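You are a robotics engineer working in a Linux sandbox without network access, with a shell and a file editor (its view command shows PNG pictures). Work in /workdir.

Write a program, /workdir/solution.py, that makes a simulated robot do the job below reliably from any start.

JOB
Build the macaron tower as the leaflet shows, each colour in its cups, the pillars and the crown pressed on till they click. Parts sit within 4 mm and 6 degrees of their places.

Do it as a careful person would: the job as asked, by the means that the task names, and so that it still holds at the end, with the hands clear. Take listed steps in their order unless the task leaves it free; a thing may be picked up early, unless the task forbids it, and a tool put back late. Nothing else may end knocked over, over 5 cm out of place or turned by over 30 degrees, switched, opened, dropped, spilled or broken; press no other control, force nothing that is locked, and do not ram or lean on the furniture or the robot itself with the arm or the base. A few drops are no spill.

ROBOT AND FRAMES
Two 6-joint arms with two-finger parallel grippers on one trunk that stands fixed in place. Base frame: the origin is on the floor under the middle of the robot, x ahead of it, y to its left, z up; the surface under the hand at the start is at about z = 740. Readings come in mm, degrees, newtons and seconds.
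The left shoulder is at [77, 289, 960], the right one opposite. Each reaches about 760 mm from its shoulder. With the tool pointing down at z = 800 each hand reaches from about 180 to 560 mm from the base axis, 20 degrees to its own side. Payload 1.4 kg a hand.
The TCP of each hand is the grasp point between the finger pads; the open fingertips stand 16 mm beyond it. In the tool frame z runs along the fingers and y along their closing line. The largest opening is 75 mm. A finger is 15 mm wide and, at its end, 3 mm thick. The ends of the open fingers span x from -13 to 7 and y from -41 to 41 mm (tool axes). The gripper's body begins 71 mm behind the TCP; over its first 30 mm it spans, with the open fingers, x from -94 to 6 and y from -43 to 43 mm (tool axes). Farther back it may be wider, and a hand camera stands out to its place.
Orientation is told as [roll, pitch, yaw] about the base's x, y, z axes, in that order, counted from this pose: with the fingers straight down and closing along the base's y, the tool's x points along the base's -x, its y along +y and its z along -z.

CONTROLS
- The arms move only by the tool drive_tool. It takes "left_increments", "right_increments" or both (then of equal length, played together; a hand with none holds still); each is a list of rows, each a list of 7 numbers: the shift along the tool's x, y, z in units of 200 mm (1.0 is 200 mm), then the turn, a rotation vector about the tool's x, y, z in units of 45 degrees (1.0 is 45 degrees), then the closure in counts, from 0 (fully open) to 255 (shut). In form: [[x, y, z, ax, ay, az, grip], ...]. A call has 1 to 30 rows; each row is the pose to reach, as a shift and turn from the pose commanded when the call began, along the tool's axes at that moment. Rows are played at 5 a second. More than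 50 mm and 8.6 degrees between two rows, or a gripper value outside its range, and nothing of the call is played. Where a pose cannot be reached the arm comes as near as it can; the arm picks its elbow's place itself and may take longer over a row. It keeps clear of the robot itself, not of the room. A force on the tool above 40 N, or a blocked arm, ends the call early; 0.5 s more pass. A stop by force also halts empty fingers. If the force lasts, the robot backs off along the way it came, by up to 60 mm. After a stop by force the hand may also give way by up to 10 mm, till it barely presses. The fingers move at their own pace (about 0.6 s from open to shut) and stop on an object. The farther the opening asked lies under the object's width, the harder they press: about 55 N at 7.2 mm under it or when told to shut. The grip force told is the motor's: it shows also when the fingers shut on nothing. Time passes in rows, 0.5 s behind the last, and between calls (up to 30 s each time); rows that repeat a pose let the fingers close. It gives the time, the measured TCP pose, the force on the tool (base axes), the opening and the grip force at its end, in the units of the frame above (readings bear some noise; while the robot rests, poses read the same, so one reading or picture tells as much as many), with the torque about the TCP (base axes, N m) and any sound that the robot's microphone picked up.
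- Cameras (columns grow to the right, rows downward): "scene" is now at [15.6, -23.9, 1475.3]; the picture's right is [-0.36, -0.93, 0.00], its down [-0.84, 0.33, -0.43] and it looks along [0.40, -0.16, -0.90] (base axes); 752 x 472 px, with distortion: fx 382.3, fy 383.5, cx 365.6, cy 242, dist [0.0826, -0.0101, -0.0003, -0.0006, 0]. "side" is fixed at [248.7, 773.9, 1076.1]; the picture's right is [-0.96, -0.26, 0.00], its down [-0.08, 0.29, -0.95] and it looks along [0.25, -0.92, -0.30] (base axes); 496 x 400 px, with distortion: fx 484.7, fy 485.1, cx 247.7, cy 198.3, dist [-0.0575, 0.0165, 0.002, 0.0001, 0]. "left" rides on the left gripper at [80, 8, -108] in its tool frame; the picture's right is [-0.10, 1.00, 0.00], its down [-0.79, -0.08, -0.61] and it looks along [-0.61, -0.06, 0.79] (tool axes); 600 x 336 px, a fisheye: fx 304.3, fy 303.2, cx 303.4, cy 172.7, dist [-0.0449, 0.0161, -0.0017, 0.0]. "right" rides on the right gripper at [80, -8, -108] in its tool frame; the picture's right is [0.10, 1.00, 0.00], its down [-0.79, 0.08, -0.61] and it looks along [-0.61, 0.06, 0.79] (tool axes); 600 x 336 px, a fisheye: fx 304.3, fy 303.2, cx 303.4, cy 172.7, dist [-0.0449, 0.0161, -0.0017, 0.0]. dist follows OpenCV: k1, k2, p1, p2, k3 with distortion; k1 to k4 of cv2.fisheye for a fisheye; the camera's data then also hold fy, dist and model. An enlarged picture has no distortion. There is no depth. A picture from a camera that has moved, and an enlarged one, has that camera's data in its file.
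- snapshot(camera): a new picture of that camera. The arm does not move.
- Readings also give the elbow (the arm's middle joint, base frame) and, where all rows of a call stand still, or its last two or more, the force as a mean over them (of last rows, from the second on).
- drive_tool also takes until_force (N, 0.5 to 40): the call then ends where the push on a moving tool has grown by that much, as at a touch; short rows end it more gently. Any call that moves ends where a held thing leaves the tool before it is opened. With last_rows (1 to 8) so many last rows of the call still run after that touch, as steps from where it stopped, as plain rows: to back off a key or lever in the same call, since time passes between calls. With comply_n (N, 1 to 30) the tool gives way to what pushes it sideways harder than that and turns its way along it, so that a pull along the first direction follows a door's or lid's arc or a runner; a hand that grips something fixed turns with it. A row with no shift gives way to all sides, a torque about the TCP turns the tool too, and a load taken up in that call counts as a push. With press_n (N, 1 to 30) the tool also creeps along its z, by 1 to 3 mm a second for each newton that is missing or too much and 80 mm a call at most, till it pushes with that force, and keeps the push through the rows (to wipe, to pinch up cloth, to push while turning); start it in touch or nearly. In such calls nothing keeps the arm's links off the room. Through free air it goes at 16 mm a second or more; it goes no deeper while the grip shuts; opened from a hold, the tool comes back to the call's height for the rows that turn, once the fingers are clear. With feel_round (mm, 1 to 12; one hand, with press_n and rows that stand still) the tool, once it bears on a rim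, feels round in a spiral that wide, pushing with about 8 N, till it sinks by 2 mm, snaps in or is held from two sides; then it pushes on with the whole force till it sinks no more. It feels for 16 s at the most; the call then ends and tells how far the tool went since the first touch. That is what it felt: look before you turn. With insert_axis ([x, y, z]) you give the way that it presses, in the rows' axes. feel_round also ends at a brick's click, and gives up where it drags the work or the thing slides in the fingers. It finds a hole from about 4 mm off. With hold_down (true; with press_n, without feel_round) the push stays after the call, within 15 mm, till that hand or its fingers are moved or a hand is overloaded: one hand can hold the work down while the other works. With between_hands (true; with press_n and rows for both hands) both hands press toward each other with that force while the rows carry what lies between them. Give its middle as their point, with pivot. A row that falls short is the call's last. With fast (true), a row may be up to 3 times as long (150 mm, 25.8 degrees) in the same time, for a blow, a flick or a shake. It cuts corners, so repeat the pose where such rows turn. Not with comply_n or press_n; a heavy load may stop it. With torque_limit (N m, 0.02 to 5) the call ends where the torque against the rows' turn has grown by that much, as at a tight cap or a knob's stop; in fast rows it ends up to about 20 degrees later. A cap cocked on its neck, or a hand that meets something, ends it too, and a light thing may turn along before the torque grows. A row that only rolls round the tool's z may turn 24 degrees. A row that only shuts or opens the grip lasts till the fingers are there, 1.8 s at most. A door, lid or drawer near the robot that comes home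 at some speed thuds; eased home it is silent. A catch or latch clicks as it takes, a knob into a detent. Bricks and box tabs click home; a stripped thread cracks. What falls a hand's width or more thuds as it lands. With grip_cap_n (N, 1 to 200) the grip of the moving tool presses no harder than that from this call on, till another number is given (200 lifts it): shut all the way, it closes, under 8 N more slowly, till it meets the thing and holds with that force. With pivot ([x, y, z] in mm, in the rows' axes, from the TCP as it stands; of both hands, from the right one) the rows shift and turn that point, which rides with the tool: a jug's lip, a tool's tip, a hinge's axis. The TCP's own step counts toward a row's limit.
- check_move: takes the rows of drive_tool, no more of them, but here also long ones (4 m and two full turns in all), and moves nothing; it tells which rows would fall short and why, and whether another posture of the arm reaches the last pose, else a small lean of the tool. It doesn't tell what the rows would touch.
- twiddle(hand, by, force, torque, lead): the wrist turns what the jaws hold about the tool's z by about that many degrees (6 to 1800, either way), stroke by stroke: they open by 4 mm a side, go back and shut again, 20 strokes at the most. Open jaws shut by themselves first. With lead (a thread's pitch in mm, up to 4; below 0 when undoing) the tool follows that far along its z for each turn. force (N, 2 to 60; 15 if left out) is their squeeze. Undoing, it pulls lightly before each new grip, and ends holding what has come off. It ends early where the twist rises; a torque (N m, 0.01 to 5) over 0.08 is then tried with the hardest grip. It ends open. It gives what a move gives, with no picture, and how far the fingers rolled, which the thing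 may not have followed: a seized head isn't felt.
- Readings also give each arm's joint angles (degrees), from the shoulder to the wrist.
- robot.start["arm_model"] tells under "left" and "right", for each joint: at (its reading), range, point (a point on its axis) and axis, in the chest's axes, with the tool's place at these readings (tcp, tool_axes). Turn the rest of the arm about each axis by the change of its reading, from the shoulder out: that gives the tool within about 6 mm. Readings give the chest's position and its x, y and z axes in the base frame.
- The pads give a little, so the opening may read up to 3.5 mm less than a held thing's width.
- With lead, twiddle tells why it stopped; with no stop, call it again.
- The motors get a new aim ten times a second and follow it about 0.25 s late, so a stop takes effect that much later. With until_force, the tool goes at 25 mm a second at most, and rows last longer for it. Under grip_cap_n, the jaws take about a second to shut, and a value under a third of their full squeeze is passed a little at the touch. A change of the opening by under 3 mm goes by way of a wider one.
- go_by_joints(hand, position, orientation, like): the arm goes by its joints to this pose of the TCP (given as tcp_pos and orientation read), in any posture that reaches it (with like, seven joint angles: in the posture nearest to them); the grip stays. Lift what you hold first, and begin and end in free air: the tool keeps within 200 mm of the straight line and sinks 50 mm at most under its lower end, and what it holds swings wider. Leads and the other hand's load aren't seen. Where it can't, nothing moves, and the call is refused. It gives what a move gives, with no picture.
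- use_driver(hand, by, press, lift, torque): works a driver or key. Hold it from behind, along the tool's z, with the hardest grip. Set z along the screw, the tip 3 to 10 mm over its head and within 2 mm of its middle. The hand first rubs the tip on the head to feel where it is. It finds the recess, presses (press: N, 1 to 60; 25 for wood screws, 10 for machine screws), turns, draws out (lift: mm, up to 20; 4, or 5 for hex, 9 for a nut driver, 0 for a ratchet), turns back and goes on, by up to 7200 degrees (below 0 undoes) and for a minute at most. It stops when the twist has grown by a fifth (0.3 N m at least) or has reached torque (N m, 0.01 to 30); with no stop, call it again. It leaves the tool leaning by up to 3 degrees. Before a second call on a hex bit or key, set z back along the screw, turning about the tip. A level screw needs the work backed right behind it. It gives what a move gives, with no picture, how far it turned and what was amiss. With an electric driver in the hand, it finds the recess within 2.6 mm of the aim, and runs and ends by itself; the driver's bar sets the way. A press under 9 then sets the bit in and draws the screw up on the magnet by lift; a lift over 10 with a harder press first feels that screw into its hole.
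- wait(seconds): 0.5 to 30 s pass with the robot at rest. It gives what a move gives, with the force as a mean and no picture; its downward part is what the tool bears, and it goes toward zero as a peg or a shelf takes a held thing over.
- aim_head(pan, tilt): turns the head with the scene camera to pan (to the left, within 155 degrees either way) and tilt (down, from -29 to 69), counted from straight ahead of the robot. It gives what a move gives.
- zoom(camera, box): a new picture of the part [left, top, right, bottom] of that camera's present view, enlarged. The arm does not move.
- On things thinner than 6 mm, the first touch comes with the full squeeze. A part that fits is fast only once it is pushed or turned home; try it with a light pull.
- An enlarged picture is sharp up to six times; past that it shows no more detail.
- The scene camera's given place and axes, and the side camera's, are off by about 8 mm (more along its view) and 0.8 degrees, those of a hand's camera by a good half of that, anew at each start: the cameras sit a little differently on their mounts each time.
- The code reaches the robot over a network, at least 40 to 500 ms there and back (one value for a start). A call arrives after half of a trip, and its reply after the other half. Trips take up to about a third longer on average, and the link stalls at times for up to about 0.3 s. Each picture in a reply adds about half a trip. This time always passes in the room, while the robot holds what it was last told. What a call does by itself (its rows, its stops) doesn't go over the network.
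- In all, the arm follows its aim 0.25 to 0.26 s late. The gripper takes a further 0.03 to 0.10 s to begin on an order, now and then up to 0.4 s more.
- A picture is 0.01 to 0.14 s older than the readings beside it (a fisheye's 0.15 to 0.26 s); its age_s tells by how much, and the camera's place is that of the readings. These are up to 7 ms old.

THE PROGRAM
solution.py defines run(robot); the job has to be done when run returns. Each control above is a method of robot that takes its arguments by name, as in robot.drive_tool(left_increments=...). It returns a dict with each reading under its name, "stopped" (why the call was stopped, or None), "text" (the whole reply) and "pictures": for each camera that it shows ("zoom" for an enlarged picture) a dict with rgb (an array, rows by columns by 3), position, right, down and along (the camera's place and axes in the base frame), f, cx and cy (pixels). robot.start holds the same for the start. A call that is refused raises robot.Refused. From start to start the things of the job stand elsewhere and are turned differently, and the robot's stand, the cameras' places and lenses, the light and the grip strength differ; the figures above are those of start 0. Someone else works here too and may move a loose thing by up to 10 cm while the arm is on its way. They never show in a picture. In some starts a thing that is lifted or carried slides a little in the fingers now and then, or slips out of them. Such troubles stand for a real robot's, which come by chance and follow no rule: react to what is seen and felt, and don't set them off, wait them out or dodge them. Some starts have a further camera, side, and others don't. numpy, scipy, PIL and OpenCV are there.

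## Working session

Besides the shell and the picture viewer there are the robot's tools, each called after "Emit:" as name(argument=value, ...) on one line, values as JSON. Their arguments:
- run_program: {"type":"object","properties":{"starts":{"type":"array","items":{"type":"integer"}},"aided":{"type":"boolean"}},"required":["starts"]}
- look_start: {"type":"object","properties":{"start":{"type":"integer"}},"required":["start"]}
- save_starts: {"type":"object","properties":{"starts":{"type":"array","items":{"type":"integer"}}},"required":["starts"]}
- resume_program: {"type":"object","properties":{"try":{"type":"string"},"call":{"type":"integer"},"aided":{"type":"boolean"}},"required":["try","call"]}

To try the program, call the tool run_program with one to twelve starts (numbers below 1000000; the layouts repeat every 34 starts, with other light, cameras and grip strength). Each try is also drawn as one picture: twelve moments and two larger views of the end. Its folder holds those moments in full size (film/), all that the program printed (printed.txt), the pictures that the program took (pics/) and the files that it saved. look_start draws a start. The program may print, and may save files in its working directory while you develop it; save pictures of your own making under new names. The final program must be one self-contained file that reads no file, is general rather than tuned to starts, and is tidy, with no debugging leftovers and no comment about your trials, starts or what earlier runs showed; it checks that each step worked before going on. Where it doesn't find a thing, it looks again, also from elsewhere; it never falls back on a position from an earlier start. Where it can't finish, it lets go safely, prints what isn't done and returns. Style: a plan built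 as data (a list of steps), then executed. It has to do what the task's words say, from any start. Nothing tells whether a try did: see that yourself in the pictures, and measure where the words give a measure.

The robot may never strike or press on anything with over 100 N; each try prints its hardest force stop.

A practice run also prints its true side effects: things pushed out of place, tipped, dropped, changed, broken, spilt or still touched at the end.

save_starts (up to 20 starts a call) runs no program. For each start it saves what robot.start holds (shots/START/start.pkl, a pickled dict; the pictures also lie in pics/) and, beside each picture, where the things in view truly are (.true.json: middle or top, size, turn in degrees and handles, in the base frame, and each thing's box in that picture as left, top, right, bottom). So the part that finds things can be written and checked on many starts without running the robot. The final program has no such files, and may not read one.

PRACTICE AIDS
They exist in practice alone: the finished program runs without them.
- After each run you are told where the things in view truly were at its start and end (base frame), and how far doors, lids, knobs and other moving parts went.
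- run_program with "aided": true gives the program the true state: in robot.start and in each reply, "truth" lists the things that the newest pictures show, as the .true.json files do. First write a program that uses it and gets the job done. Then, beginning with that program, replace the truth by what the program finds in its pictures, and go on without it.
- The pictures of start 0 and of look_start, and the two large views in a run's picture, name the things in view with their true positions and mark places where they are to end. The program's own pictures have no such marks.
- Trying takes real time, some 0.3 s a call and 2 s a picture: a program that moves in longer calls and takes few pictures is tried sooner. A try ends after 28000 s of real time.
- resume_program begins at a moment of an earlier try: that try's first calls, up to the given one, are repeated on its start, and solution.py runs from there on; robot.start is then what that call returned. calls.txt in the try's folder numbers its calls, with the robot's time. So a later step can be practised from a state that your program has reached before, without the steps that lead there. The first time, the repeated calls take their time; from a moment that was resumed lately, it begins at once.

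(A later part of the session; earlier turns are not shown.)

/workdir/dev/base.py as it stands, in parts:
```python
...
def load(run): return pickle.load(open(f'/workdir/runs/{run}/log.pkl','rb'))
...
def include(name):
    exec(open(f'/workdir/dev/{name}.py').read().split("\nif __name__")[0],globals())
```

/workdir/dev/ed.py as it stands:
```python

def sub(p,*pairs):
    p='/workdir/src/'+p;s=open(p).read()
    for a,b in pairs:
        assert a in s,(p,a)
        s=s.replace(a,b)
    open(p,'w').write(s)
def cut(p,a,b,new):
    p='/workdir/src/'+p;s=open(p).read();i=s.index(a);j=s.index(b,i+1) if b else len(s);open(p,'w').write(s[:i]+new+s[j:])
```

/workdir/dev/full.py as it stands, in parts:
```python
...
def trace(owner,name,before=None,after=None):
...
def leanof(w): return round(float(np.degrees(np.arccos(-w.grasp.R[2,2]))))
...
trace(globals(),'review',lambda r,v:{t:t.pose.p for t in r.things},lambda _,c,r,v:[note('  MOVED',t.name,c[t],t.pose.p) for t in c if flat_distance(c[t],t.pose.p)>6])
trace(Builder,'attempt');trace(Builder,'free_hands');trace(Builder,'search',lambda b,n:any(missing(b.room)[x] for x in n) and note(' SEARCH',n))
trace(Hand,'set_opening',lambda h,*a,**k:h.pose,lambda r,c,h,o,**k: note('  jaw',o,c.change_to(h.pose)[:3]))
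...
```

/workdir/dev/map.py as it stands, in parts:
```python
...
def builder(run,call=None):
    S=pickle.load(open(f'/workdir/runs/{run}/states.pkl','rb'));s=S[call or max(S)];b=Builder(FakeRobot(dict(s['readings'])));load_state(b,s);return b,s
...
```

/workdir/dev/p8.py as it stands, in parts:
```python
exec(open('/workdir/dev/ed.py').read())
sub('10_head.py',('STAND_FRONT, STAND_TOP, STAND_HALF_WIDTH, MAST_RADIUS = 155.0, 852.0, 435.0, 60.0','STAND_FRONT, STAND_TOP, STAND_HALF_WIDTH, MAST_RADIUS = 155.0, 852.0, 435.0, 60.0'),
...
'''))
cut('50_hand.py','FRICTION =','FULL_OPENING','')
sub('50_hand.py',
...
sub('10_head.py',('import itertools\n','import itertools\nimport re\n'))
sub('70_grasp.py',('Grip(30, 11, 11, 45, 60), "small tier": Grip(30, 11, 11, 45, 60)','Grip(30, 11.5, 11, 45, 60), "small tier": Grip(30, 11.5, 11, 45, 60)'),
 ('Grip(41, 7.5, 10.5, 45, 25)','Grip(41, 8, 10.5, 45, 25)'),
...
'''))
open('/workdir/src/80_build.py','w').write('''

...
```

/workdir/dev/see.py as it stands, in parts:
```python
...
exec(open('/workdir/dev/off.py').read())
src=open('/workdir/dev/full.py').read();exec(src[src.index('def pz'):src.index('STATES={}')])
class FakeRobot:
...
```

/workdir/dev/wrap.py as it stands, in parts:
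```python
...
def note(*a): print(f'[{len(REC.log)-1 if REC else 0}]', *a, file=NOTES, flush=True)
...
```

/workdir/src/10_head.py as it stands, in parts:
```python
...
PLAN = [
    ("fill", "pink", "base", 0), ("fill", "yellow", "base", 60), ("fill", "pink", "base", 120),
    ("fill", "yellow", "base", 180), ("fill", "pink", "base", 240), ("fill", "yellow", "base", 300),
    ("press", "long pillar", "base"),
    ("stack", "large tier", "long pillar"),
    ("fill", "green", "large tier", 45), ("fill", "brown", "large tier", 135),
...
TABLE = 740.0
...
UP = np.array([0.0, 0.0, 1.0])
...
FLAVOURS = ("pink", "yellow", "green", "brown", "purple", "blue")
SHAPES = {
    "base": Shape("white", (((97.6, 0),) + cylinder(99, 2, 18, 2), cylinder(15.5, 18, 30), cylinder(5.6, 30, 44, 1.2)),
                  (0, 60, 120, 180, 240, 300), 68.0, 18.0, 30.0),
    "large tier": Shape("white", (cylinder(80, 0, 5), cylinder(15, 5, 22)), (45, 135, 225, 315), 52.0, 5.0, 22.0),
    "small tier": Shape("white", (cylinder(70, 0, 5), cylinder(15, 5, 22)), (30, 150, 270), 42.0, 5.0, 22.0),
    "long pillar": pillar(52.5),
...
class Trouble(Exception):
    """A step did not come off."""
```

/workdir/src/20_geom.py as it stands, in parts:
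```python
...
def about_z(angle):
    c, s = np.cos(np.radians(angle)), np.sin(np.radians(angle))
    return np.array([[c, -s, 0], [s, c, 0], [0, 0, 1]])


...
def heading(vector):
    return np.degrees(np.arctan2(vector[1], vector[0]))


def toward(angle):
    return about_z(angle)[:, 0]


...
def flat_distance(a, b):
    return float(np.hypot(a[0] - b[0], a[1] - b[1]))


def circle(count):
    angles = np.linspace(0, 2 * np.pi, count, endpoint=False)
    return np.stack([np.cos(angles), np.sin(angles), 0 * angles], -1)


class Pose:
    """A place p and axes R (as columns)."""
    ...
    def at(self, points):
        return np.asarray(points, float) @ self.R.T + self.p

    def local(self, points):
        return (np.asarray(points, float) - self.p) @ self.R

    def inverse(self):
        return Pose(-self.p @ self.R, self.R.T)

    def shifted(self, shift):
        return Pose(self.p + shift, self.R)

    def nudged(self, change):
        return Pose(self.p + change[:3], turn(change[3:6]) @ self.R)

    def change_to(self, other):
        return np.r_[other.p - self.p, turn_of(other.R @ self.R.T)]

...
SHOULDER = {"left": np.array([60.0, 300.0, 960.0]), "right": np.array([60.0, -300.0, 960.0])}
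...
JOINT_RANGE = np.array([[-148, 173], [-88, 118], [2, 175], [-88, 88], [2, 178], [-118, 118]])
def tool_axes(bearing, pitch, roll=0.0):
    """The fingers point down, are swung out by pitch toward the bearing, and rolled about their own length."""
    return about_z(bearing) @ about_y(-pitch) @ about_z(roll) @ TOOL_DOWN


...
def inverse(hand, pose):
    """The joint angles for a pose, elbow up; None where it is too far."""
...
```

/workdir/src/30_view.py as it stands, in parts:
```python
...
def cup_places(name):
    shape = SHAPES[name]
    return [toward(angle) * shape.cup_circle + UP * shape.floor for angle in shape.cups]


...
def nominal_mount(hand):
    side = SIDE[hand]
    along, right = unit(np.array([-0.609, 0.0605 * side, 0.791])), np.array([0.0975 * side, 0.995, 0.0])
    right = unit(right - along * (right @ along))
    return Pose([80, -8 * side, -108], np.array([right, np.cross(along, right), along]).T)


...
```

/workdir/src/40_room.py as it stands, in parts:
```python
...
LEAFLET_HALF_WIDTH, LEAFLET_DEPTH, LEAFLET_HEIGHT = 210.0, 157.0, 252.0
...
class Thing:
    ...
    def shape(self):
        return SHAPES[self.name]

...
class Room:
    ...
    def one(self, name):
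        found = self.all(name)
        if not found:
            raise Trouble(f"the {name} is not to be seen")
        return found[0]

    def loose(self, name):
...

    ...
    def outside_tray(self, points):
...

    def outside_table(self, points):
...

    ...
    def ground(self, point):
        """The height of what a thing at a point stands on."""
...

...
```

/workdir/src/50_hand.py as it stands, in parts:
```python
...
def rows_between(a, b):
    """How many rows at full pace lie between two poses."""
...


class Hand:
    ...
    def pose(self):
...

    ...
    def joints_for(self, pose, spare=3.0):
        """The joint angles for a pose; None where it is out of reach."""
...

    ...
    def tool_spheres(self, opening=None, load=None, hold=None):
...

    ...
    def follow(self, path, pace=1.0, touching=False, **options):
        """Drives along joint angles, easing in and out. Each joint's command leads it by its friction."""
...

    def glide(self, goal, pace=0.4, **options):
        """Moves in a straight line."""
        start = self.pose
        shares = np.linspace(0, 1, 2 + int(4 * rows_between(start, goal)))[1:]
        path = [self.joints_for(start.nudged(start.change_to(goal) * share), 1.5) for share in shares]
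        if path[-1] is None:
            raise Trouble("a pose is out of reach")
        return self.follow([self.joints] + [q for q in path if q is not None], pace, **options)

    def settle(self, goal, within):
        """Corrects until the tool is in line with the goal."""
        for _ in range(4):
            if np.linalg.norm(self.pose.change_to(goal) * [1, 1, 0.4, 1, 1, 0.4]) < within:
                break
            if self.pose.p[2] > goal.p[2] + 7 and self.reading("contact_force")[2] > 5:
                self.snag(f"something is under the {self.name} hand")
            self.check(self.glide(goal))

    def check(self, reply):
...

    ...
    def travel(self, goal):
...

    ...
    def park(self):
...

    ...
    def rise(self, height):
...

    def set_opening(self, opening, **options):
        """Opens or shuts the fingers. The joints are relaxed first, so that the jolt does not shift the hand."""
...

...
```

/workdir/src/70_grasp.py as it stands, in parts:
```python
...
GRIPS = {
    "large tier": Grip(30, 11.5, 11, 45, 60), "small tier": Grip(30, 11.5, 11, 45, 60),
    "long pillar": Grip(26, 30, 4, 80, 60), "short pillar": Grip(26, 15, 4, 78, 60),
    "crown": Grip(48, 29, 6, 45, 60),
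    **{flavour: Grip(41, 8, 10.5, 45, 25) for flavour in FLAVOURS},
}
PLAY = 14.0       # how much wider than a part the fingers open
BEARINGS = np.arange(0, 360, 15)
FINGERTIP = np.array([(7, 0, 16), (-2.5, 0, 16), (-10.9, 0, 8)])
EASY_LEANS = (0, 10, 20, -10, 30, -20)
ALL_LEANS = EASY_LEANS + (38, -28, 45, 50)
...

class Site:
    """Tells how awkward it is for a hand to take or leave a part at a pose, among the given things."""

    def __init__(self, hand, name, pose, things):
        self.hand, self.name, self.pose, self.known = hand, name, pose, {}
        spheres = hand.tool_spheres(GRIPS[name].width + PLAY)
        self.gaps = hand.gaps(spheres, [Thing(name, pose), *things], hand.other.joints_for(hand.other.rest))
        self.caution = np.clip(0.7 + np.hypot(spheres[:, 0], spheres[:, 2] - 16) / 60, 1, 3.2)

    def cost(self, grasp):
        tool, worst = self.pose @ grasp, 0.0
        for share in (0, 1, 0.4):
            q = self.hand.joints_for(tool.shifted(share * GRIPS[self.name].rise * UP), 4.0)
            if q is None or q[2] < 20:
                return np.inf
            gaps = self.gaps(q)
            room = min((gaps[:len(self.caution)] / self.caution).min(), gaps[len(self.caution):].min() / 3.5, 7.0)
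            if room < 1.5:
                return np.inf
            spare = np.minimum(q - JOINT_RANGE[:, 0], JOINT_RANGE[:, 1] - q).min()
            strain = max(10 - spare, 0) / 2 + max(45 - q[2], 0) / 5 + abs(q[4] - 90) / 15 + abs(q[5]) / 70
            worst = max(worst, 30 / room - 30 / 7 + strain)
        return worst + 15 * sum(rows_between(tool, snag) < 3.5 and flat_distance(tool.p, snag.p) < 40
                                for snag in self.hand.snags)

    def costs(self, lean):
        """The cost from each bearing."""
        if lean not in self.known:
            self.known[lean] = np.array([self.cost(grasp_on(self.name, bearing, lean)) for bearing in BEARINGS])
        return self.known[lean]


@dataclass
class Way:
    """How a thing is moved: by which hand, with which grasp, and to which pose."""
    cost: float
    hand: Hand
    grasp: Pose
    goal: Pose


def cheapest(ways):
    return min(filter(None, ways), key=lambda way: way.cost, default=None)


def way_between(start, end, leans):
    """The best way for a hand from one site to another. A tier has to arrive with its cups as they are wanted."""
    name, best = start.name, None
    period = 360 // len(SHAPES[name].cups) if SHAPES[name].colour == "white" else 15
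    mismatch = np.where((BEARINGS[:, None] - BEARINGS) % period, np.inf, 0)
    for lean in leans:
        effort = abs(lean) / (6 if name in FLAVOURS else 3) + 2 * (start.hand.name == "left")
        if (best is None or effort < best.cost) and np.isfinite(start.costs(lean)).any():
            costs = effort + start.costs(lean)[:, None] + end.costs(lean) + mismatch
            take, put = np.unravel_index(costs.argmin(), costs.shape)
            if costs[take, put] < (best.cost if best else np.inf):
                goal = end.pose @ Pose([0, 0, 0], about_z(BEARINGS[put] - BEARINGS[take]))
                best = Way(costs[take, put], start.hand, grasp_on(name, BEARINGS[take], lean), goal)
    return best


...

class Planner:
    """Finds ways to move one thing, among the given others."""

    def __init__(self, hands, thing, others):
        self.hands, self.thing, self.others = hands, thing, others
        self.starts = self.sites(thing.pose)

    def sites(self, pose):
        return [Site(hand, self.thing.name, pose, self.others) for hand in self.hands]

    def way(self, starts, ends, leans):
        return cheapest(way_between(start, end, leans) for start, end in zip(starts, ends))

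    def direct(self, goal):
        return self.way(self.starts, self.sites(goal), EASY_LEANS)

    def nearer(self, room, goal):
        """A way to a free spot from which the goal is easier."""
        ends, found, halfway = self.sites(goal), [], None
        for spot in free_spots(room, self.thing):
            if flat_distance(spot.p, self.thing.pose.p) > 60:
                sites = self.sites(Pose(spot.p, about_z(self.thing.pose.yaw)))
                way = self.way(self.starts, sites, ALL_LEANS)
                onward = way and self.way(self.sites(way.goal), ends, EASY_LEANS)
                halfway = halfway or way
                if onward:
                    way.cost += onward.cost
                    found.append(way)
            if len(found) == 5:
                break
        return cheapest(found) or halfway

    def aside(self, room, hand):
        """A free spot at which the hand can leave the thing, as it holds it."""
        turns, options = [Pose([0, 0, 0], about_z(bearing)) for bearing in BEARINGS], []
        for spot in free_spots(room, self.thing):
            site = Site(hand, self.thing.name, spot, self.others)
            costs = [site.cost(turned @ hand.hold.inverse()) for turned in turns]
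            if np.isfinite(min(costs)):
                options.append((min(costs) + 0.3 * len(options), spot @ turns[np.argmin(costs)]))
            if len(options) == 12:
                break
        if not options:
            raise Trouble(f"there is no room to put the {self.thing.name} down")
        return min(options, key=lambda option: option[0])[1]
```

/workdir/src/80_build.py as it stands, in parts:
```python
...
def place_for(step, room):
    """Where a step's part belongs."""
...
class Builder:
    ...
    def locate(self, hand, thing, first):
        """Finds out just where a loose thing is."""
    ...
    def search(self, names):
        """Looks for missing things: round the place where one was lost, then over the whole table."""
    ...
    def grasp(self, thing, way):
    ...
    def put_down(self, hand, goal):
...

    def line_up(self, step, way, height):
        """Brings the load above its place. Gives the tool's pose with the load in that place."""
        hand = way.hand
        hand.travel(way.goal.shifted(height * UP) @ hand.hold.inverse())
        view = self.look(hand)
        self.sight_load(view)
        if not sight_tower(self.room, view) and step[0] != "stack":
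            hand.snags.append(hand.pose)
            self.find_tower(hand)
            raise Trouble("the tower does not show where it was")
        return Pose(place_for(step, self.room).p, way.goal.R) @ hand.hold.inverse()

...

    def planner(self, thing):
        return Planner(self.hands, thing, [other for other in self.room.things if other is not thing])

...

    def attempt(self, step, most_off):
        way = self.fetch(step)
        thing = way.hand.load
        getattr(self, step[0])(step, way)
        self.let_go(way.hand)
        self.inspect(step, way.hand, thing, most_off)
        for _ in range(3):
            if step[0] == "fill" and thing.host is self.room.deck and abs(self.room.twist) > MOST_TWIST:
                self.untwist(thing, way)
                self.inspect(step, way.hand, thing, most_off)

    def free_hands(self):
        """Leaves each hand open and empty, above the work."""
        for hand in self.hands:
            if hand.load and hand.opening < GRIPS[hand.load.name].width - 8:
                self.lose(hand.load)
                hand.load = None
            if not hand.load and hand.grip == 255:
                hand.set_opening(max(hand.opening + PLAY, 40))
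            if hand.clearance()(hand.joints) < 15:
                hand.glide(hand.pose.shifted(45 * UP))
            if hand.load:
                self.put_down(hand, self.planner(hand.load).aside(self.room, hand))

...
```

View /workdir/dev/t.png

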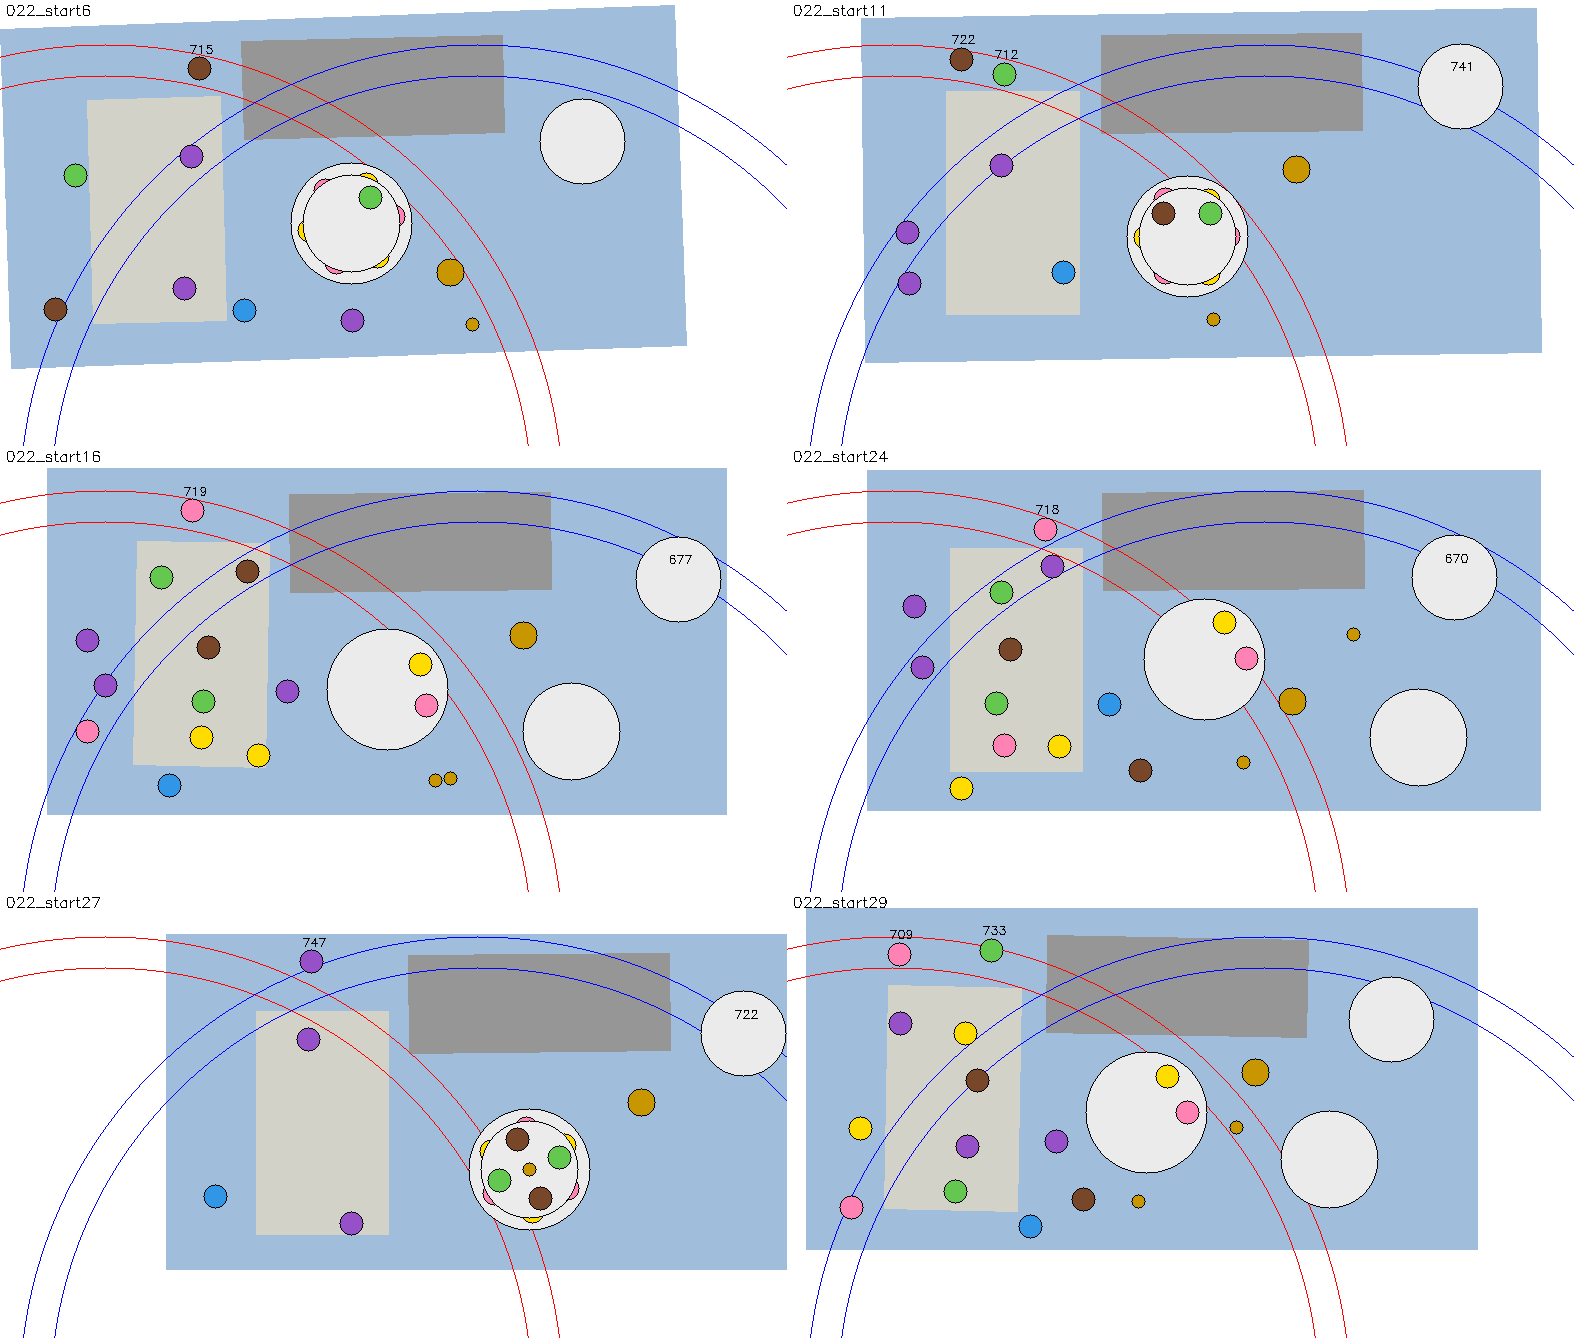

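```bash
cd /workdir; cat > dev/x.py <<'E'
exec(open('/workdir/dev/base.py').read())
np.set_printoptions(precision=0,suppress=True,linewidth=200)
mount=nominal_mount('left');out=[]
for tilt in (0,10,20,30):
  best=[]
  for lean in (45,48,51,54,57,60,63):
    for roll in np.arange(-60,61,2):
      A0=tool_axes(0,lean,roll);t=np.degrees(np.arcsin(abs(A0[2,1])))
      if abs(t-tilt)>1.2: continue
      for dbear in range(-45,46,5):
        A=about_z(dbear)@A0
        tips=np.array([(x,y,z) for x,_,z in FINGERTIP for y in(-30,30)])@A.T
        mid=np.array([2.2,0,16])@A.T      # middle of the tips' edge
        z0=max(TABLE+14-mid[2],TABLE+2-tips[:,2].min())
        lo,hi=600,800
        for _ in range(9):
            d=(lo+hi)/2;P=Pose([*(SHOULDER['left'][:2]+[d-3,0]-mid[:2]),z0],A);q=inverse('left',P)
            if q is not None and q[2]>22 and abs(q[5])<113 and q[3]<84: lo=d
            else: hi=d
        cam=P.at(mount.at([0,0,-13]))[2]-16-TABLE-4
        if cam>6: best.append((lo,lean,roll,dbear,cam,z0+mid[2]-TABLE))
  best.sort(reverse=True)
  for c in (6,12): print(tilt,c,[np.array(b) for b in best if b[4]>c][:2])
E
python3 dev/x.py; python3 - <<'E'
import pickle,numpy as np
np.set_printoptions(precision=1,suppress=True,linewidth=200)
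for s in (6,11,16,24,27,29):
    S=pickle.load(open(f'/workdir/runs/022_start{s}/states.pkl','rb'));h=S[max(S)]['hands'];print(s,h['left']['errors'],h['right']['errors'][12:15])
E
```

```text
0 6 [array([708.,  51.,   0.,   0.,  12.,  14.]), array([707.,  51.,   0.,   5.,  12.,  14.])]
0 12 [array([697.,  48.,   0.,   0.,  20.,  14.]), array([696.,  48.,   0.,   5.,  20.,  14.])]
10 6 [array([718.,  54., -12.,  -5.,   7.,  14.]), array([718.,  54., -12.,   0.,   7.,  14.])]
10 12 [array([709.,  51.,  14.,   5.,  12.,  14.]), array([709.,  51., -14.,  -5.,  16.,  14.])]
20 6 [array([730.,  57., -24.,  -5.,   6.,  16.]), array([730.,  57., -24., -10.,   6.,  16.])]
20 12 [array([721.,  54., -26.,  -5.,  16.,  16.]), array([721.,  54., -26., -10.,  16.,  16.])]
30 6 [array([742.,  60., -36., -10.,  12.,  21.]), array([741.,  60., -34., -10.,  10.,  20.])]
30 12 [array([742.,  60., -36., -10.,  12.,  21.]), array([741.,  60., -36.,  -5.,  12.,  21.])]
6 [-1.7 -1.   0.7  2.2 -0.1 -2.1  0.   1.3  0.6  0.3  0.7  0.   2.5  2.2  3.7  0.4  1.2 -1.9] [-2.5 -2.1 10.8]
11 [-0.6 -1.7  0.9 -0.4  0.2  4.5  0.   1.5  0.3  0.6  0.4  0.   1.5  3.4  2.2 -0.5  1.3 -1.4] [-1.5 -3.5  1.4]
16 [ 0.1 -1.4  0.9  0.6  0.2 -0.9 -0.   1.1  0.7  0.5  0.5 -0.  -5.8 -2.4  4.3  0.8  0.8 -0.4] [5.8 2.4 2.1]
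24 [-0.2 -1.   0.5  0.8 -0.1  2.6  0.   1.   0.7  0.5  0.5  0.  -8.4  1.6  1.9 -0.8  2.5 -1.4] [ 8.4 -1.5  3.8]
27 [-0.4 -1.7  0.1 -1.1 -0.1 -2.9  0.   1.2  0.8  0.8  0.4 -0.   4.1  1.3 -1.  -2.5  1.4  0.4] [-4.1 -1.2  2. ]
29 [ 0.1 -0.6  0.3  0.4 -0.2 -2.1  0.   0.7  0.5  0.1  0.2  0.   0.1  0.7  1.5 -0.1  2.6 -1.9] [-0.1 -0.7  2. ]
```

```bash
cd /workdir; cat > dev/x.py <<'E'
exec(open('/workdir/dev/ed.py').read())
cut('70_grasp.py','EASY_LEANS = (0','class Site','''# A slant tells how far the hand leans and is rolled, and how far short of a part's middle the fingertips stay.
EASY_SLANTS = [(lean, 0, 0) for lean in (0, 10, 20, -10, 30, -20)]
STEEP_SLANTS = EASY_SLANTS + [(38, 0, 0), (-28, 0, 0), (45, 0, 0)]
REACHING_SLANTS = STEEP_SLANTS + [(49, 0, 4), (51, 14, 5), (51, -14, 5), (55, 25, 5), (55, -25, 5)]
DRAG_PRESS = 9.0  # how far under a thing's top the fingertips aim while they drag it


def grasp_on(name, bearing, slant):
    """The tool's pose, in a part's own axes."""
    grip, axes, short = GRIPS[name], tool_axes(bearing, *slant[:2]), slant[2]
    x, y, _ = grip.depth * axes[:, 2] + short * toward(bearing)
    return Pose([-x, -y, grip.low + short - (FINGERTIP @ axes[2]).min()], axes)


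def strain(q):
    spare = np.minimum(q - JOINT_RANGE[:, 0], JOINT_RANGE[:, 1] - q).min()
    return max(10 - spare, 0) / 2 + max(45 - q[2], 0) / 5 + abs(q[4] - 90) / 15 + abs(q[5]) / 70


''')
cut('70_grasp.py','class Site','def cheapest','''class Site:
    """Tells how awkward it is for a hand to take or leave a part at a pose, among the given things."""

    def __init__(self, hand, name, pose, things, opening=None):
        self.hand, self.name, self.pose, self.known = hand, name, pose, {}
        spheres = hand.tool_spheres(GRIPS[name].width + PLAY if opening is None else opening)
        self.gaps = hand.gaps(spheres, things, hand.other.joints_for(hand.other.rest))
        self.caution = np.clip(0.7 + np.hypot(spheres[:, 0], spheres[:, 2] - 16) / 60, 1, 3.2)

    def cost(self, grasp):
        tool, worst = self.pose @ grasp, 0.0
        for share in (0, 1, 0.4):
            q = self.hand.joints_for(tool.shifted(share * GRIPS[self.name].rise * UP), 4.0)
            if q is None or q[2] < 21:
                return np.inf
            gaps = self.gaps(q)
            room = min((gaps[:len(self.caution)] / self.caution).min(), gaps[len(self.caution):].min() / 3.5, 7.0)
            if room < 1.5:
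                return np.inf
            worst = max(worst, 30 / room - 30 / 7 + strain(q))
        return worst + 15 * sum(rows_between(tool, snag) < 3.5 and flat_distance(tool.p, snag.p) < 40
                                for snag in self.hand.snags)

    def costs(self, slant):
        """The cost from each bearing."""
        if slant not in self.known:
            self.known[slant] = np.array([self.cost(grasp_on(self.name, bearing, slant)) for bearing in BEARINGS])
        return self.known[slant]


@dataclass
class Way:
    """How a thing is moved: by which hand, with which grasp or touch, and to which pose."""
    cost: float
    hand: Hand
    grasp: Pose
    goal: Pose
    dragged: bool = False


''')
cut('70_grasp.py','def way_between','class Planner','''def way_between(start, end, slants):
    """The best way for a hand from one site to another. A tier has to arrive with its cups as they are wanted."""
    name, best = start.name, None
    period = 360 // len(SHAPES[name].cups) if SHAPES[name].colour == "white" else 15
    mismatch = np.where((BEARINGS[:, None] - BEARINGS) % period, np.inf, 0)
    for slant in slants:
        effort = (abs(slant[0]) + 2 * abs(slant[1])) / (6 if name in FLAVOURS else 3) + 2 * (start.hand.name == "left")
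        if (best is None or effort < best.cost) and np.isfinite(start.costs(slant)).any():
            costs = effort + start.costs(slant)[:, None] + end.costs(slant) + mismatch
            take, put = np.unravel_index(costs.argmin(), costs.shape)
            if costs[take, put] < (best.cost if best else np.inf):
                goal = end.pose @ Pose([0, 0, 0], about_z(BEARINGS[put] - BEARINGS[take]))
                best = Way(costs[take, put], start.hand, grasp_on(name, BEARINGS[take], slant), goal)
    return best


def margins(room, points, others):
    """How far points on the table lie from the other things, the tray's rim, the leaflet and the table's edge."""
    x, y, _ = room.leaflet.local(points).T
    return np.min([np.hypot(*(points - other.pose.p).T[:2]) - other.shape.radius - 20 * other.built for other in others]
                  + [np.abs(room.outside_tray(points) + 6) - 6, -room.outside_table(points),
                     np.maximum(-x, np.abs(y) - LEAFLET_HALF_WIDTH)], axis=0)


def free_spots(room, thing):
    """Level places with room for a thing, those that suit the right hand first."""
    spots = np.moveaxis(np.mgrid[215:640:28, -680:380:28, TABLE:TABLE + 1], 0, -1).reshape(-1, 3)
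    margin = margins(room, spots, [other for other in room.things if other is not thing]) - thing.shape.radius
    cost = (0.25 * np.linalg.norm(spots - thing.pose.p, axis=1) + 2 * np.maximum(30 - margin, 0)
            + np.maximum(np.hypot(*(spots - SHOULDER["right"]).T[:2]) - 430, 0) + np.maximum(260 - spots[:, 0], 0))
    return [Pose([*spots[index, :2], room.ground(spots[index])]) for index in np.argsort(cost) if margin[index] > 14]


''')
cut('70_grasp.py','class Planner',None,'''class Planner:
    """Finds ways to move one thing, as if some of the others were not there."""

    def __init__(self, hands, thing, without=()):
        self.hands, self.room, self.thing = hands, hands[0].room, thing
        self.others = [other for other in self.room.things if other is not thing and other not in without]
        self.starts = self.sites(thing.pose)

    def sites(self, pose):
        return [Site(hand, self.thing.name, pose, [Thing(self.thing.name, pose), *self.others]) for hand in self.hands]

    def way(self, starts, ends, slants):
        return cheapest(way_between(start, end, slants) for start, end in zip(starts, ends))

    def direct(self, goal):
        return self.way(self.starts, self.sites(goal), EASY_SLANTS)

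    def carry(self, goal):
        """A way to a free spot from which the goal is easier."""
        slants = REACHING_SLANTS if self.thing.name in FLAVOURS else STEEP_SLANTS
        if not self.way(self.starts, self.starts, slants):
            return None
        ends, found, halfway = self.sites(goal), [], None
        for spot in free_spots(self.room, self.thing):
            if flat_distance(spot.p, self.thing.pose.p) > 60:
                way = self.way(self.starts, self.sites(Pose(spot.p, about_z(self.thing.pose.yaw))), slants)
                onward = way and self.way(self.sites(way.goal), ends, EASY_SLANTS)
                halfway = halfway or way
                if onward:
                    way.cost += onward.cost
                    found.append(way)
            if len(found) == 5:
                break
        return cheapest(found) or halfway

    def drag(self, _):
        """A way to pull a far thing over the table toward a shoulder, with the shut fingertips on it."""
        thing, place = self.thing, self.thing.pose.p
        hand = min(self.hands, key=lambda hand: flat_distance(SHOULDER[hand.name], place))
        shoulder, radius = SHOULDER[hand.name], thing.shape.radius
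        if thing.shape.colour == "gold" or flat_distance(shoulder, place) < 640:
            return None
        spots = cup_places(thing.name) or [UP * thing.shape.height]
        spot = min(thing.pose.at(spots), key=lambda spot: flat_distance(spot, shoulder))
        least = min(margins(self.room, place[None], self.others)[0] - 1, radius + 2)
        pulls = [length * way for length in range(20, 170, 20) for way in circle(72)
                 if margins(self.room, np.linspace(place, place + length * way, 9), self.others).min() > least]
        losses = [max(flat_distance(place + pull, shoulder), 630) + 0.04 * np.linalg.norm(pull) for pull in pulls]
        touches = []
        for lean, roll, swing in itertools.product((40, 50, 57, 63), (90, -90), (0, 12, -12)):
            axes = tool_axes(heading(spot - shoulder) + swing, lean, roll)
            touches.append(thing.pose.inverse() @ Pose(spot + 3 * UP - axes @ FINGERTIP[:2].mean(0), axes))
        for index in np.argsort(losses)[:30]:
            sites = [Site(hand, thing.name, thing.pose.shifted(share * pulls[index]), self.others, 0)
                     for share in (0, 0.5, 1)]
            way = cheapest(Way(max(site.cost(touch) for site in sites), hand, touch, sites[-1].pose, True)
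                           for touch in touches)
            if np.isfinite(way.cost) and losses[index] < flat_distance(place, shoulder) - 1:
                return way
        return None

    def aside(self, hand):
        """A free spot at which the hand can leave the thing, as it holds it."""
        turns, options = [Pose([0, 0, 0], about_z(bearing)) for bearing in BEARINGS], []
        for spot in free_spots(self.room, self.thing):
            site = self.sites(spot)[self.hands.index(hand)]
            costs = [site.cost(turned @ hand.hold.inverse()) for turned in turns]
            if np.isfinite(min(costs)):
                options.append((min(costs) + 0.3 * len(options), spot @ turns[np.argmin(costs)]))
            if len(options) == 12:
                break
        if not options:
            raise Trouble(f"there is no room to put the {self.thing.name} down")
        return min(options, key=lambda option: option[0])[1]


''')
cut('50_hand.py','    def glide(','    def settle','''    def glide(self, goal, pace=0.4, start=None, **options):
        """Moves in a straight line."""
        start = start or self.pose
        shares = np.linspace(0, 1, 2 + int(4 * rows_between(start, goal)))
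        path = [self.joints_for(start.nudged(start.change_to(goal) * share), 1.5) for share in shares]
        if path[-1] is None:
            raise Trouble("a pose is out of reach")
        return self.follow([self.joints if path[0] is None else path[0]] + [q for q in path[1:] if q is not None], pace, **options)

''')
cut('80_build.py','    def planner(','    def attempt','''    def move(self, thing, way):
        if way.dragged:
            self.drag(thing, way)
        else:
            self.take(thing, way)
            self.put_down(way.hand, way.goal)

    def bring_nearer(self, thing, goal):
        """Carries or drags a thing nearer, or else carries off a neighbour that is in the way of that."""
        neighbours = sorted((other for other in self.room.things if other is not thing and not other.built
                             and flat_distance(other.pose.p, thing.pose.p) < 190 + other.shape.radius),
                            key=lambda other: flat_distance(other.pose.p, thing.pose.p))
        for method in Planner.carry, Planner.drag:
            way = method(Planner(self.hands, thing), goal)
            if way:
                return self.move(thing, way)
            if method(Planner(self.hands, thing, neighbours), goal):
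                in_the_way = list(neighbours)
                for other in reversed(neighbours):
                    if method(Planner(self.hands, thing, set(in_the_way) - {other}), goal):
                        in_the_way.remove(other)
                for other in in_the_way:
                    way = Planner(self.hands, other).carry(goal)
                    if way:
                        return self.move(other, way)
        raise Trouble(f"the {thing.name} is out of reach")

    def fetch(self, step):
        """Takes up a step's part, after bringing it nearer where needed. Gives the way to its place."""
        name = step[1]
        for _ in range(12):
            self.search([name])
            goal = place_for(step, self.room)
            things = sorted(self.room.loose(name), key=lambda thing: flat_distance(thing.pose.p, goal.p))
            if not things:
                raise Trouble(f"the {name} is not to be seen")
            for thing in things:
                way = Planner(self.hands, thing).direct(goal)
                if way:
                    self.take(thing, way)
                    return way
            self.bring_nearer(min(things, key=lambda thing: thing.pose.p[0]), goal)
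        raise Trouble(f"the {name} does not come within reach")

''')
sub('80_build.py',("self.planner(hand.load).aside(self.room, hand)","Planner(self.hands, hand.load).aside(hand)"),
("    def line_up(",'''    def drag(self, thing, way):
        hand, expected = way.hand, thing.pose
        hand.other.park()
        hand.set_opening(0, grip_cap_n=25)
        self.locate(hand, thing, (expected @ way.grasp).shifted(45 * UP))
        if flat_distance(expected.p, thing.pose.p) > 12:
            raise Trouble(f"the {thing.name} has been moved")
        goal = Pose(way.goal.p + thing.pose.p - expected.p, thing.pose.R)
        touch = thing.pose @ way.grasp
        hand.travel(touch.shifted(30 * UP))
        hand.check(hand.glide(touch.shifted(12 * UP)))
        hand.settle(touch.shifted(12 * UP), 2.5)
        start, end = ((pose @ way.grasp).shifted(-DRAG_PRESS * UP) for pose in (thing.pose, goal))
        hand.check(hand.glide(start, 0.2, touching=True))
        hand.check(hand.glide(end, 0.15, start, touching=True))
        thing.pose = goal
        hand.rise(45)
        self.locate(hand, thing, hand.pose)

    def line_up('''))
s=open('/workdir/dev/full.py').read()
s=s.replace("trace(Builder,'attempt');","trace(Builder,'drag',lambda b,t,w: note(' DRAG',t.name,t.pose.p,w.hand.name,'lean',leanof(w),'cost %.1f'%w.cost,'->',w.goal.p),lambda r,c,b,t,w: note('  dragged to',t.pose.p))\ntrace(Builder,'attempt');")
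open('/workdir/dev/full.py','w').write(s)
E
python3 dev/x.py; cat > dev/pl.py <<'E'
# pl.py RUN[:call]... : plays the rest of the plan on the model alone
exec(open('/workdir/dev/base.py').read());include('map')
np.set_printoptions(precision=0,suppress=True,linewidth=200)
def slant_of(w): return 'lean %.0f tilt %.0f'%(np.degrees(np.arccos(-w.grasp.R[2,2])),np.degrees(np.arcsin(w.grasp.R[2,1])))
def play(b,s,quiet=True):
    def move(t,w):
        d=lambda p:flat_distance(p,SHOULDER[w.hand.name])
        if not quiet or d(t.pose.p)>675 or t.name!=cur[0][1]: print('   ','DRAG' if w.dragged else 'carry',t.name,t.pose.p[:2],'%.0f'%d(t.pose.p),w.hand.name,slant_of(w),'cost %.0f'%w.cost,'->',w.goal.p[:2],'%.0f'%d(w.goal.p))
        t.pose=w.goal
    held=[];cur=[None];b.move=move;b.search=lambda n:None;b.take=lambda t,w:held.append(t)
    for h in b.hands: h.snags=[];h.load=None
    for step in PLAN[s['step']:]:
        cur[0]=step
        try: w=b.fetch(step)
        except Trouble as e: print('   FAIL',step,e);return False
        t=held[-1];t.pose=place_for(step,b.room);t.host=b.room.one(step[2])
        if w.cost>16: print('    hard',step,w.hand.name,slant_of(w),'%.0f'%w.cost)
    return True
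if __name__=='__main__':
  for a in sys.argv[1:]:
    run,_,c=a.partition(':');b,s=builder(run,int(c) if c else None);t=time.time();print(a);play(b,s);print('    %.0f s'%(time.time()-t),flush=True)
E
(python3 dev/pl.py 022_start6 022_start11 022_start16 > dev/a.txt 2>&1 &  python3 dev/pl.py 022_start24 022_start27 022_start29 > dev/b.txt 2>&1; wait); cat dev/a.txt dev/b.txt
```

```text
022_start6
    DRAG brown [759. 149.] 715 left lean 50 tilt -50 cost 2 -> [731. 306.] 671
    7 s
022_start11
    DRAG green [750. 120.] 713 left lean 57 tilt -57 cost 2 -> [746. 140.] 705
    carry green [746. 140.] 705 left lean 51 tilt 11 cost 29 -> [355. -64.] 469
    DRAG brown [774. 189.] 723 left lean 57 tilt 57 cost 2 -> [682. 320.] 623
    DRAG small tier [ 731. -616.] 742 right lean 50 tilt 50 cost 2 -> [ 633. -547.] 624
    13 s
022_start16
    DRAG pink [765. 159.] 719 left lean 50 tilt 50 cost 3 -> [724. 314.] 664
    carry small tier [ 655. -624.] 678 right lean 45 tilt 0 cost 22 -> [ 439. -484.] 421
    16 s
022_start24
    DRAG pink [735.  54.] 719 left lean 50 tilt 50 cost 4 -> [735. 214.] 681
    carry pink [735. 214.] 681 left lean 49 tilt 0 cost 17 -> [ 327. -176.] 546
    15 s
022_start27
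    DRAG small tier [ 642. -729.] 723 right lean 50 tilt 50 cost 2 -> [ 548. -695.] 627
    DRAG purple [758. -33.] 747 right lean 63 tilt 63 cost 5 -> [701. -53.] 687
    carry purple [701. -53.] 687 right lean 49 tilt 0 cost 13 -> [411. -64.] 423
    5 s
022_start29
    DRAG pink [769. 289.] 709 left lean 50 tilt 50 cost 2 -> [679. 396.] 627
    DRAG green [776. 140.] 734 left lean 57 tilt 57 cost 4 -> [742. 234.] 685
    carry green [742. 234.] 685 left lean 49 tilt 0 cost 13 -> [383.  20.] 427
    16 s
```

```bash
cd /workdir && ls && cat build.sh && cat dev/cfg.py && cat dev/full.py && cat dev/more.py; wc -l src/*.py
```

```text
__pycache__
bak
build.sh
dev
pics
runs
shots
solution.py
src
start0
#!/bin/sh
# usage: build.sh [dev/tail.py]
cd /workdir
if [ -n "$1" ]; then cat src/*.py dev/wrap.py "$1" > solution.py; else cat src/*.py > solution.py; fi
python3 -m py_compile solution.py && wc -l solution.py
STATE=('022_start0',62)
PICK="[('drop8',drop(8)),('pressed',pressed),('twisted',twisted),('creep',creep),('wiggle',wiggle)]"
REPLAY, UPTO, STATE, LAST = None, 10**9, None, 99
exec(open('/workdir/dev/cfg.py').read())
def pz(p): return None if p is None else (p.p.copy(), p.R.copy())
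def zp(t): return None if t is None else Pose(*t)
def dump_state(b):
    r=b.room; ix=lambda t: None if t is None or t not in r.things else r.things.index(t)
    return dict(things=[(t.name,pz(t.pose),ix(t.host)) for t in r.things], furn=[pz(r.tray),pz(r.leaflet),pz(r.table)], half=r.table_half, top=r.unexplored_top,
        hands={h.name:dict(errors=h.errors,mount=pz(h.mount),cast=h.cast,grip=h.grip,load=ix(h.load),hold=pz(h.hold),aim=h.aim,slack=h.slack,snags=[pz(x) for x in h.snags]) for h in b.hands}, readings={k:v for k,v in b.hands[0].readings.items() if k.startswith(('left_','right_'))})
def load_state(b,s):
    r=b.room; r.things=[Thing(n,zp(p)) for n,p,_ in s['things']]
    for t,(_,_,h) in zip(r.things,s['things']): t.host=None if h is None else r.things[h]
    r.tray,r.leaflet,r.table=map(zp,s['furn']); r.table_half=s['half']; r.unexplored_top=s['top']
    for h in b.hands:
        d=s['hands'][h.name]; h.errors,h.mount,h.cast,h.grip,h.hold,h.aim,h.slack=d['errors'],zp(d['mount']),d['cast'],d['grip'],zp(d['hold']),d['aim'],d['slack']
        h.snags=[zp(x) for x in d.get('snags',[])]; h.load=None if d['load'] is None else r.things[d['load']]
STATES={}; CUR=[]; VIEWS={}; BUILDER=None
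def trace(owner,name,before=None,after=None):
    f=owner[name] if isinstance(owner,dict) else getattr(owner,name)
    def g(*a,**k):
        c=before(*a,**k) if before else None
        try: r=f(*a,**k)
        except Trouble as e:
            if not getattr(e,'told',0): note('  !! TROUBLE in',name,':',e); e.told=1
            raise
        if after: after(r,c,*a,**k)
        return r
    owner.__setitem__(name,g) if isinstance(owner,dict) else setattr(owner,name,g)
def leanof(w): return round(float(np.degrees(np.arccos(-w.grasp.R[2,2]))))
def step_begin(b,step):
    CUR[:]=[step]
    STATES[len(REC.log)-1]=dict(dump_state(b),step=PLAN.index(step)); pickle.dump(STATES,open('states.pkl','wb')); note('STEP',PLAN.index(step),step,'t',max(e['r'].get('t') or 0 for e in REC.log[-5:]))
    if PLAN.index(step)>=LAST: raise StopIteration('missing %s'%dict(missing(b.room)))
trace(Builder,'carry_out',step_begin)
trace(Builder,'take',lambda b,t,w: note(' take',t.name,t.pose.p,w.hand.name,'lean',leanof(w),'cost %.1f'%w.cost,'->',w.goal.p),lambda r,c,b,t,w: note('  held w',w.hand.opening,'off',(w.grasp@w.hand.hold).p))
trace(Builder,'locate',lambda b,h,t,f:t.pose,lambda v,c,b,h,t,f: note('  located',t.name,c.change_to(t.pose)[[0,1,2,5]]))
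trace(globals(),'sight_tower',lambda r,v,*a:r.deck.pose,lambda ok,c,r,v,*a: note('  tower',r.deck.name,c.change_to(r.deck.pose)[[0,1,2,5]],'z0 %.1f'%(r.one('base').pose.p[2]-TABLE),'twist %.1f'%wrap(r.deck.pose.yaw-r.one('base').pose.yaw),'' if ok else 'NOT SEEN'))
trace(globals(),'review',lambda r,v:{t:t.pose.p for t in r.things},lambda _,c,r,v:[note('  MOVED',t.name,c[t],t.pose.p) for t in c if flat_distance(c[t],t.pose.p)>6])
trace(Builder,'drag',lambda b,t,w: note(' DRAG',t.name,t.pose.p,w.hand.name,'lean',leanof(w),'cost %.1f'%w.cost,'->',w.goal.p),lambda r,c,b,t,w: note('  dragged to',t.pose.p))
trace(Builder,'attempt');trace(Builder,'free_hands');trace(Builder,'search',lambda b,n:any(missing(b.room)[x] for x in n) and note(' SEARCH',n))
trace(Hand,'set_opening',lambda h,*a,**k:h.pose,lambda r,c,h,o,**k: note('  jaw',o,c.change_to(h.pose)[:3]))
trace(Hand,'glide',None,lambda r,c,h,g,*a,**k: note('  touch',g.change_to(h.pose),'F',h.reading('contact_force')) if k.get('touching') else 0)
trace(Builder,'sight_load',lambda b,v: v.hand.hold,lambda r,c,b,v: note('  load',c.change_to(v.hand.hold)))
trace(Hand,'settle',lambda *a:len(REC.log),lambda r,c,h,g,*a,**k: note('  settled',len(REC.log)-c,g.change_to(h.pose)[:3]))
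def after_look(v,c,h,*a,**k): VIEWS[len(REC.log)-1]=dump_state(BUILDER); pickle.dump(VIEWS,open('views.pkl','wb'))
trace(Hand,'look',None,after_look)
def after_call(r,c,h,control,**k):
    extra=[l for l in r.get('text','').split('\n') if l and not l.startswith(('t:','left_','right_','chest','head','left j','right j'))]
    if control=='drive_tool' and (extra or 'press_n' in k): note('  >>',{a:b for a,b in k.items() if 'incre' not in a and a!='insert_axis'},*extra,'at',h.pose.p,'F',h.reading('contact_force'))
trace(Hand,'call',None,after_call)
def after_sight(f,c,r,v,t,sp,*a):
    if CUR and sp[0]==3: note('  VERDICT',t.name,place_for(CUR[0],r).change_to(f.pose)[:3],'%.2f %d'%(f.share,f.count))
trace(globals(),'sight',None,after_sight)
trace(Builder,'untwist',lambda b,t,w:note(' UNTWIST',b.room.twist));trace(Builder,'find_tower',lambda b,h:note(' FIND TOWER'))
exec(open('/workdir/dev/more.py').read())
def main(robot):
    global BUILDER, survey, PLAN_TODO
    b=BUILDER=Builder(robot)
    if STATE:
        s=pickle.load(open(f'/workdir/runs/{STATE[0]}/states.pkl','rb'))[STATE[1]]; load_state(b,s)
        todo=PLAN[s['step']:]
        if len(STATE)>2: todo=todo[:STATE[2]]
        for step in todo: b.carry_out(step)
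    else: b.build()
    b.withdraw(); note('FINISHED')
    return b
run = wrapped(main, REPLAY, UPTO)

   91 src/10_head.py
  182 src/20_geom.py
  329 src/30_view.py
  368 src/40_room.py
  281 src/50_hand.py
  160 src/60_survey.py
  192 src/70_grasp.py
  349 src/80_build.py
 1952 total
```

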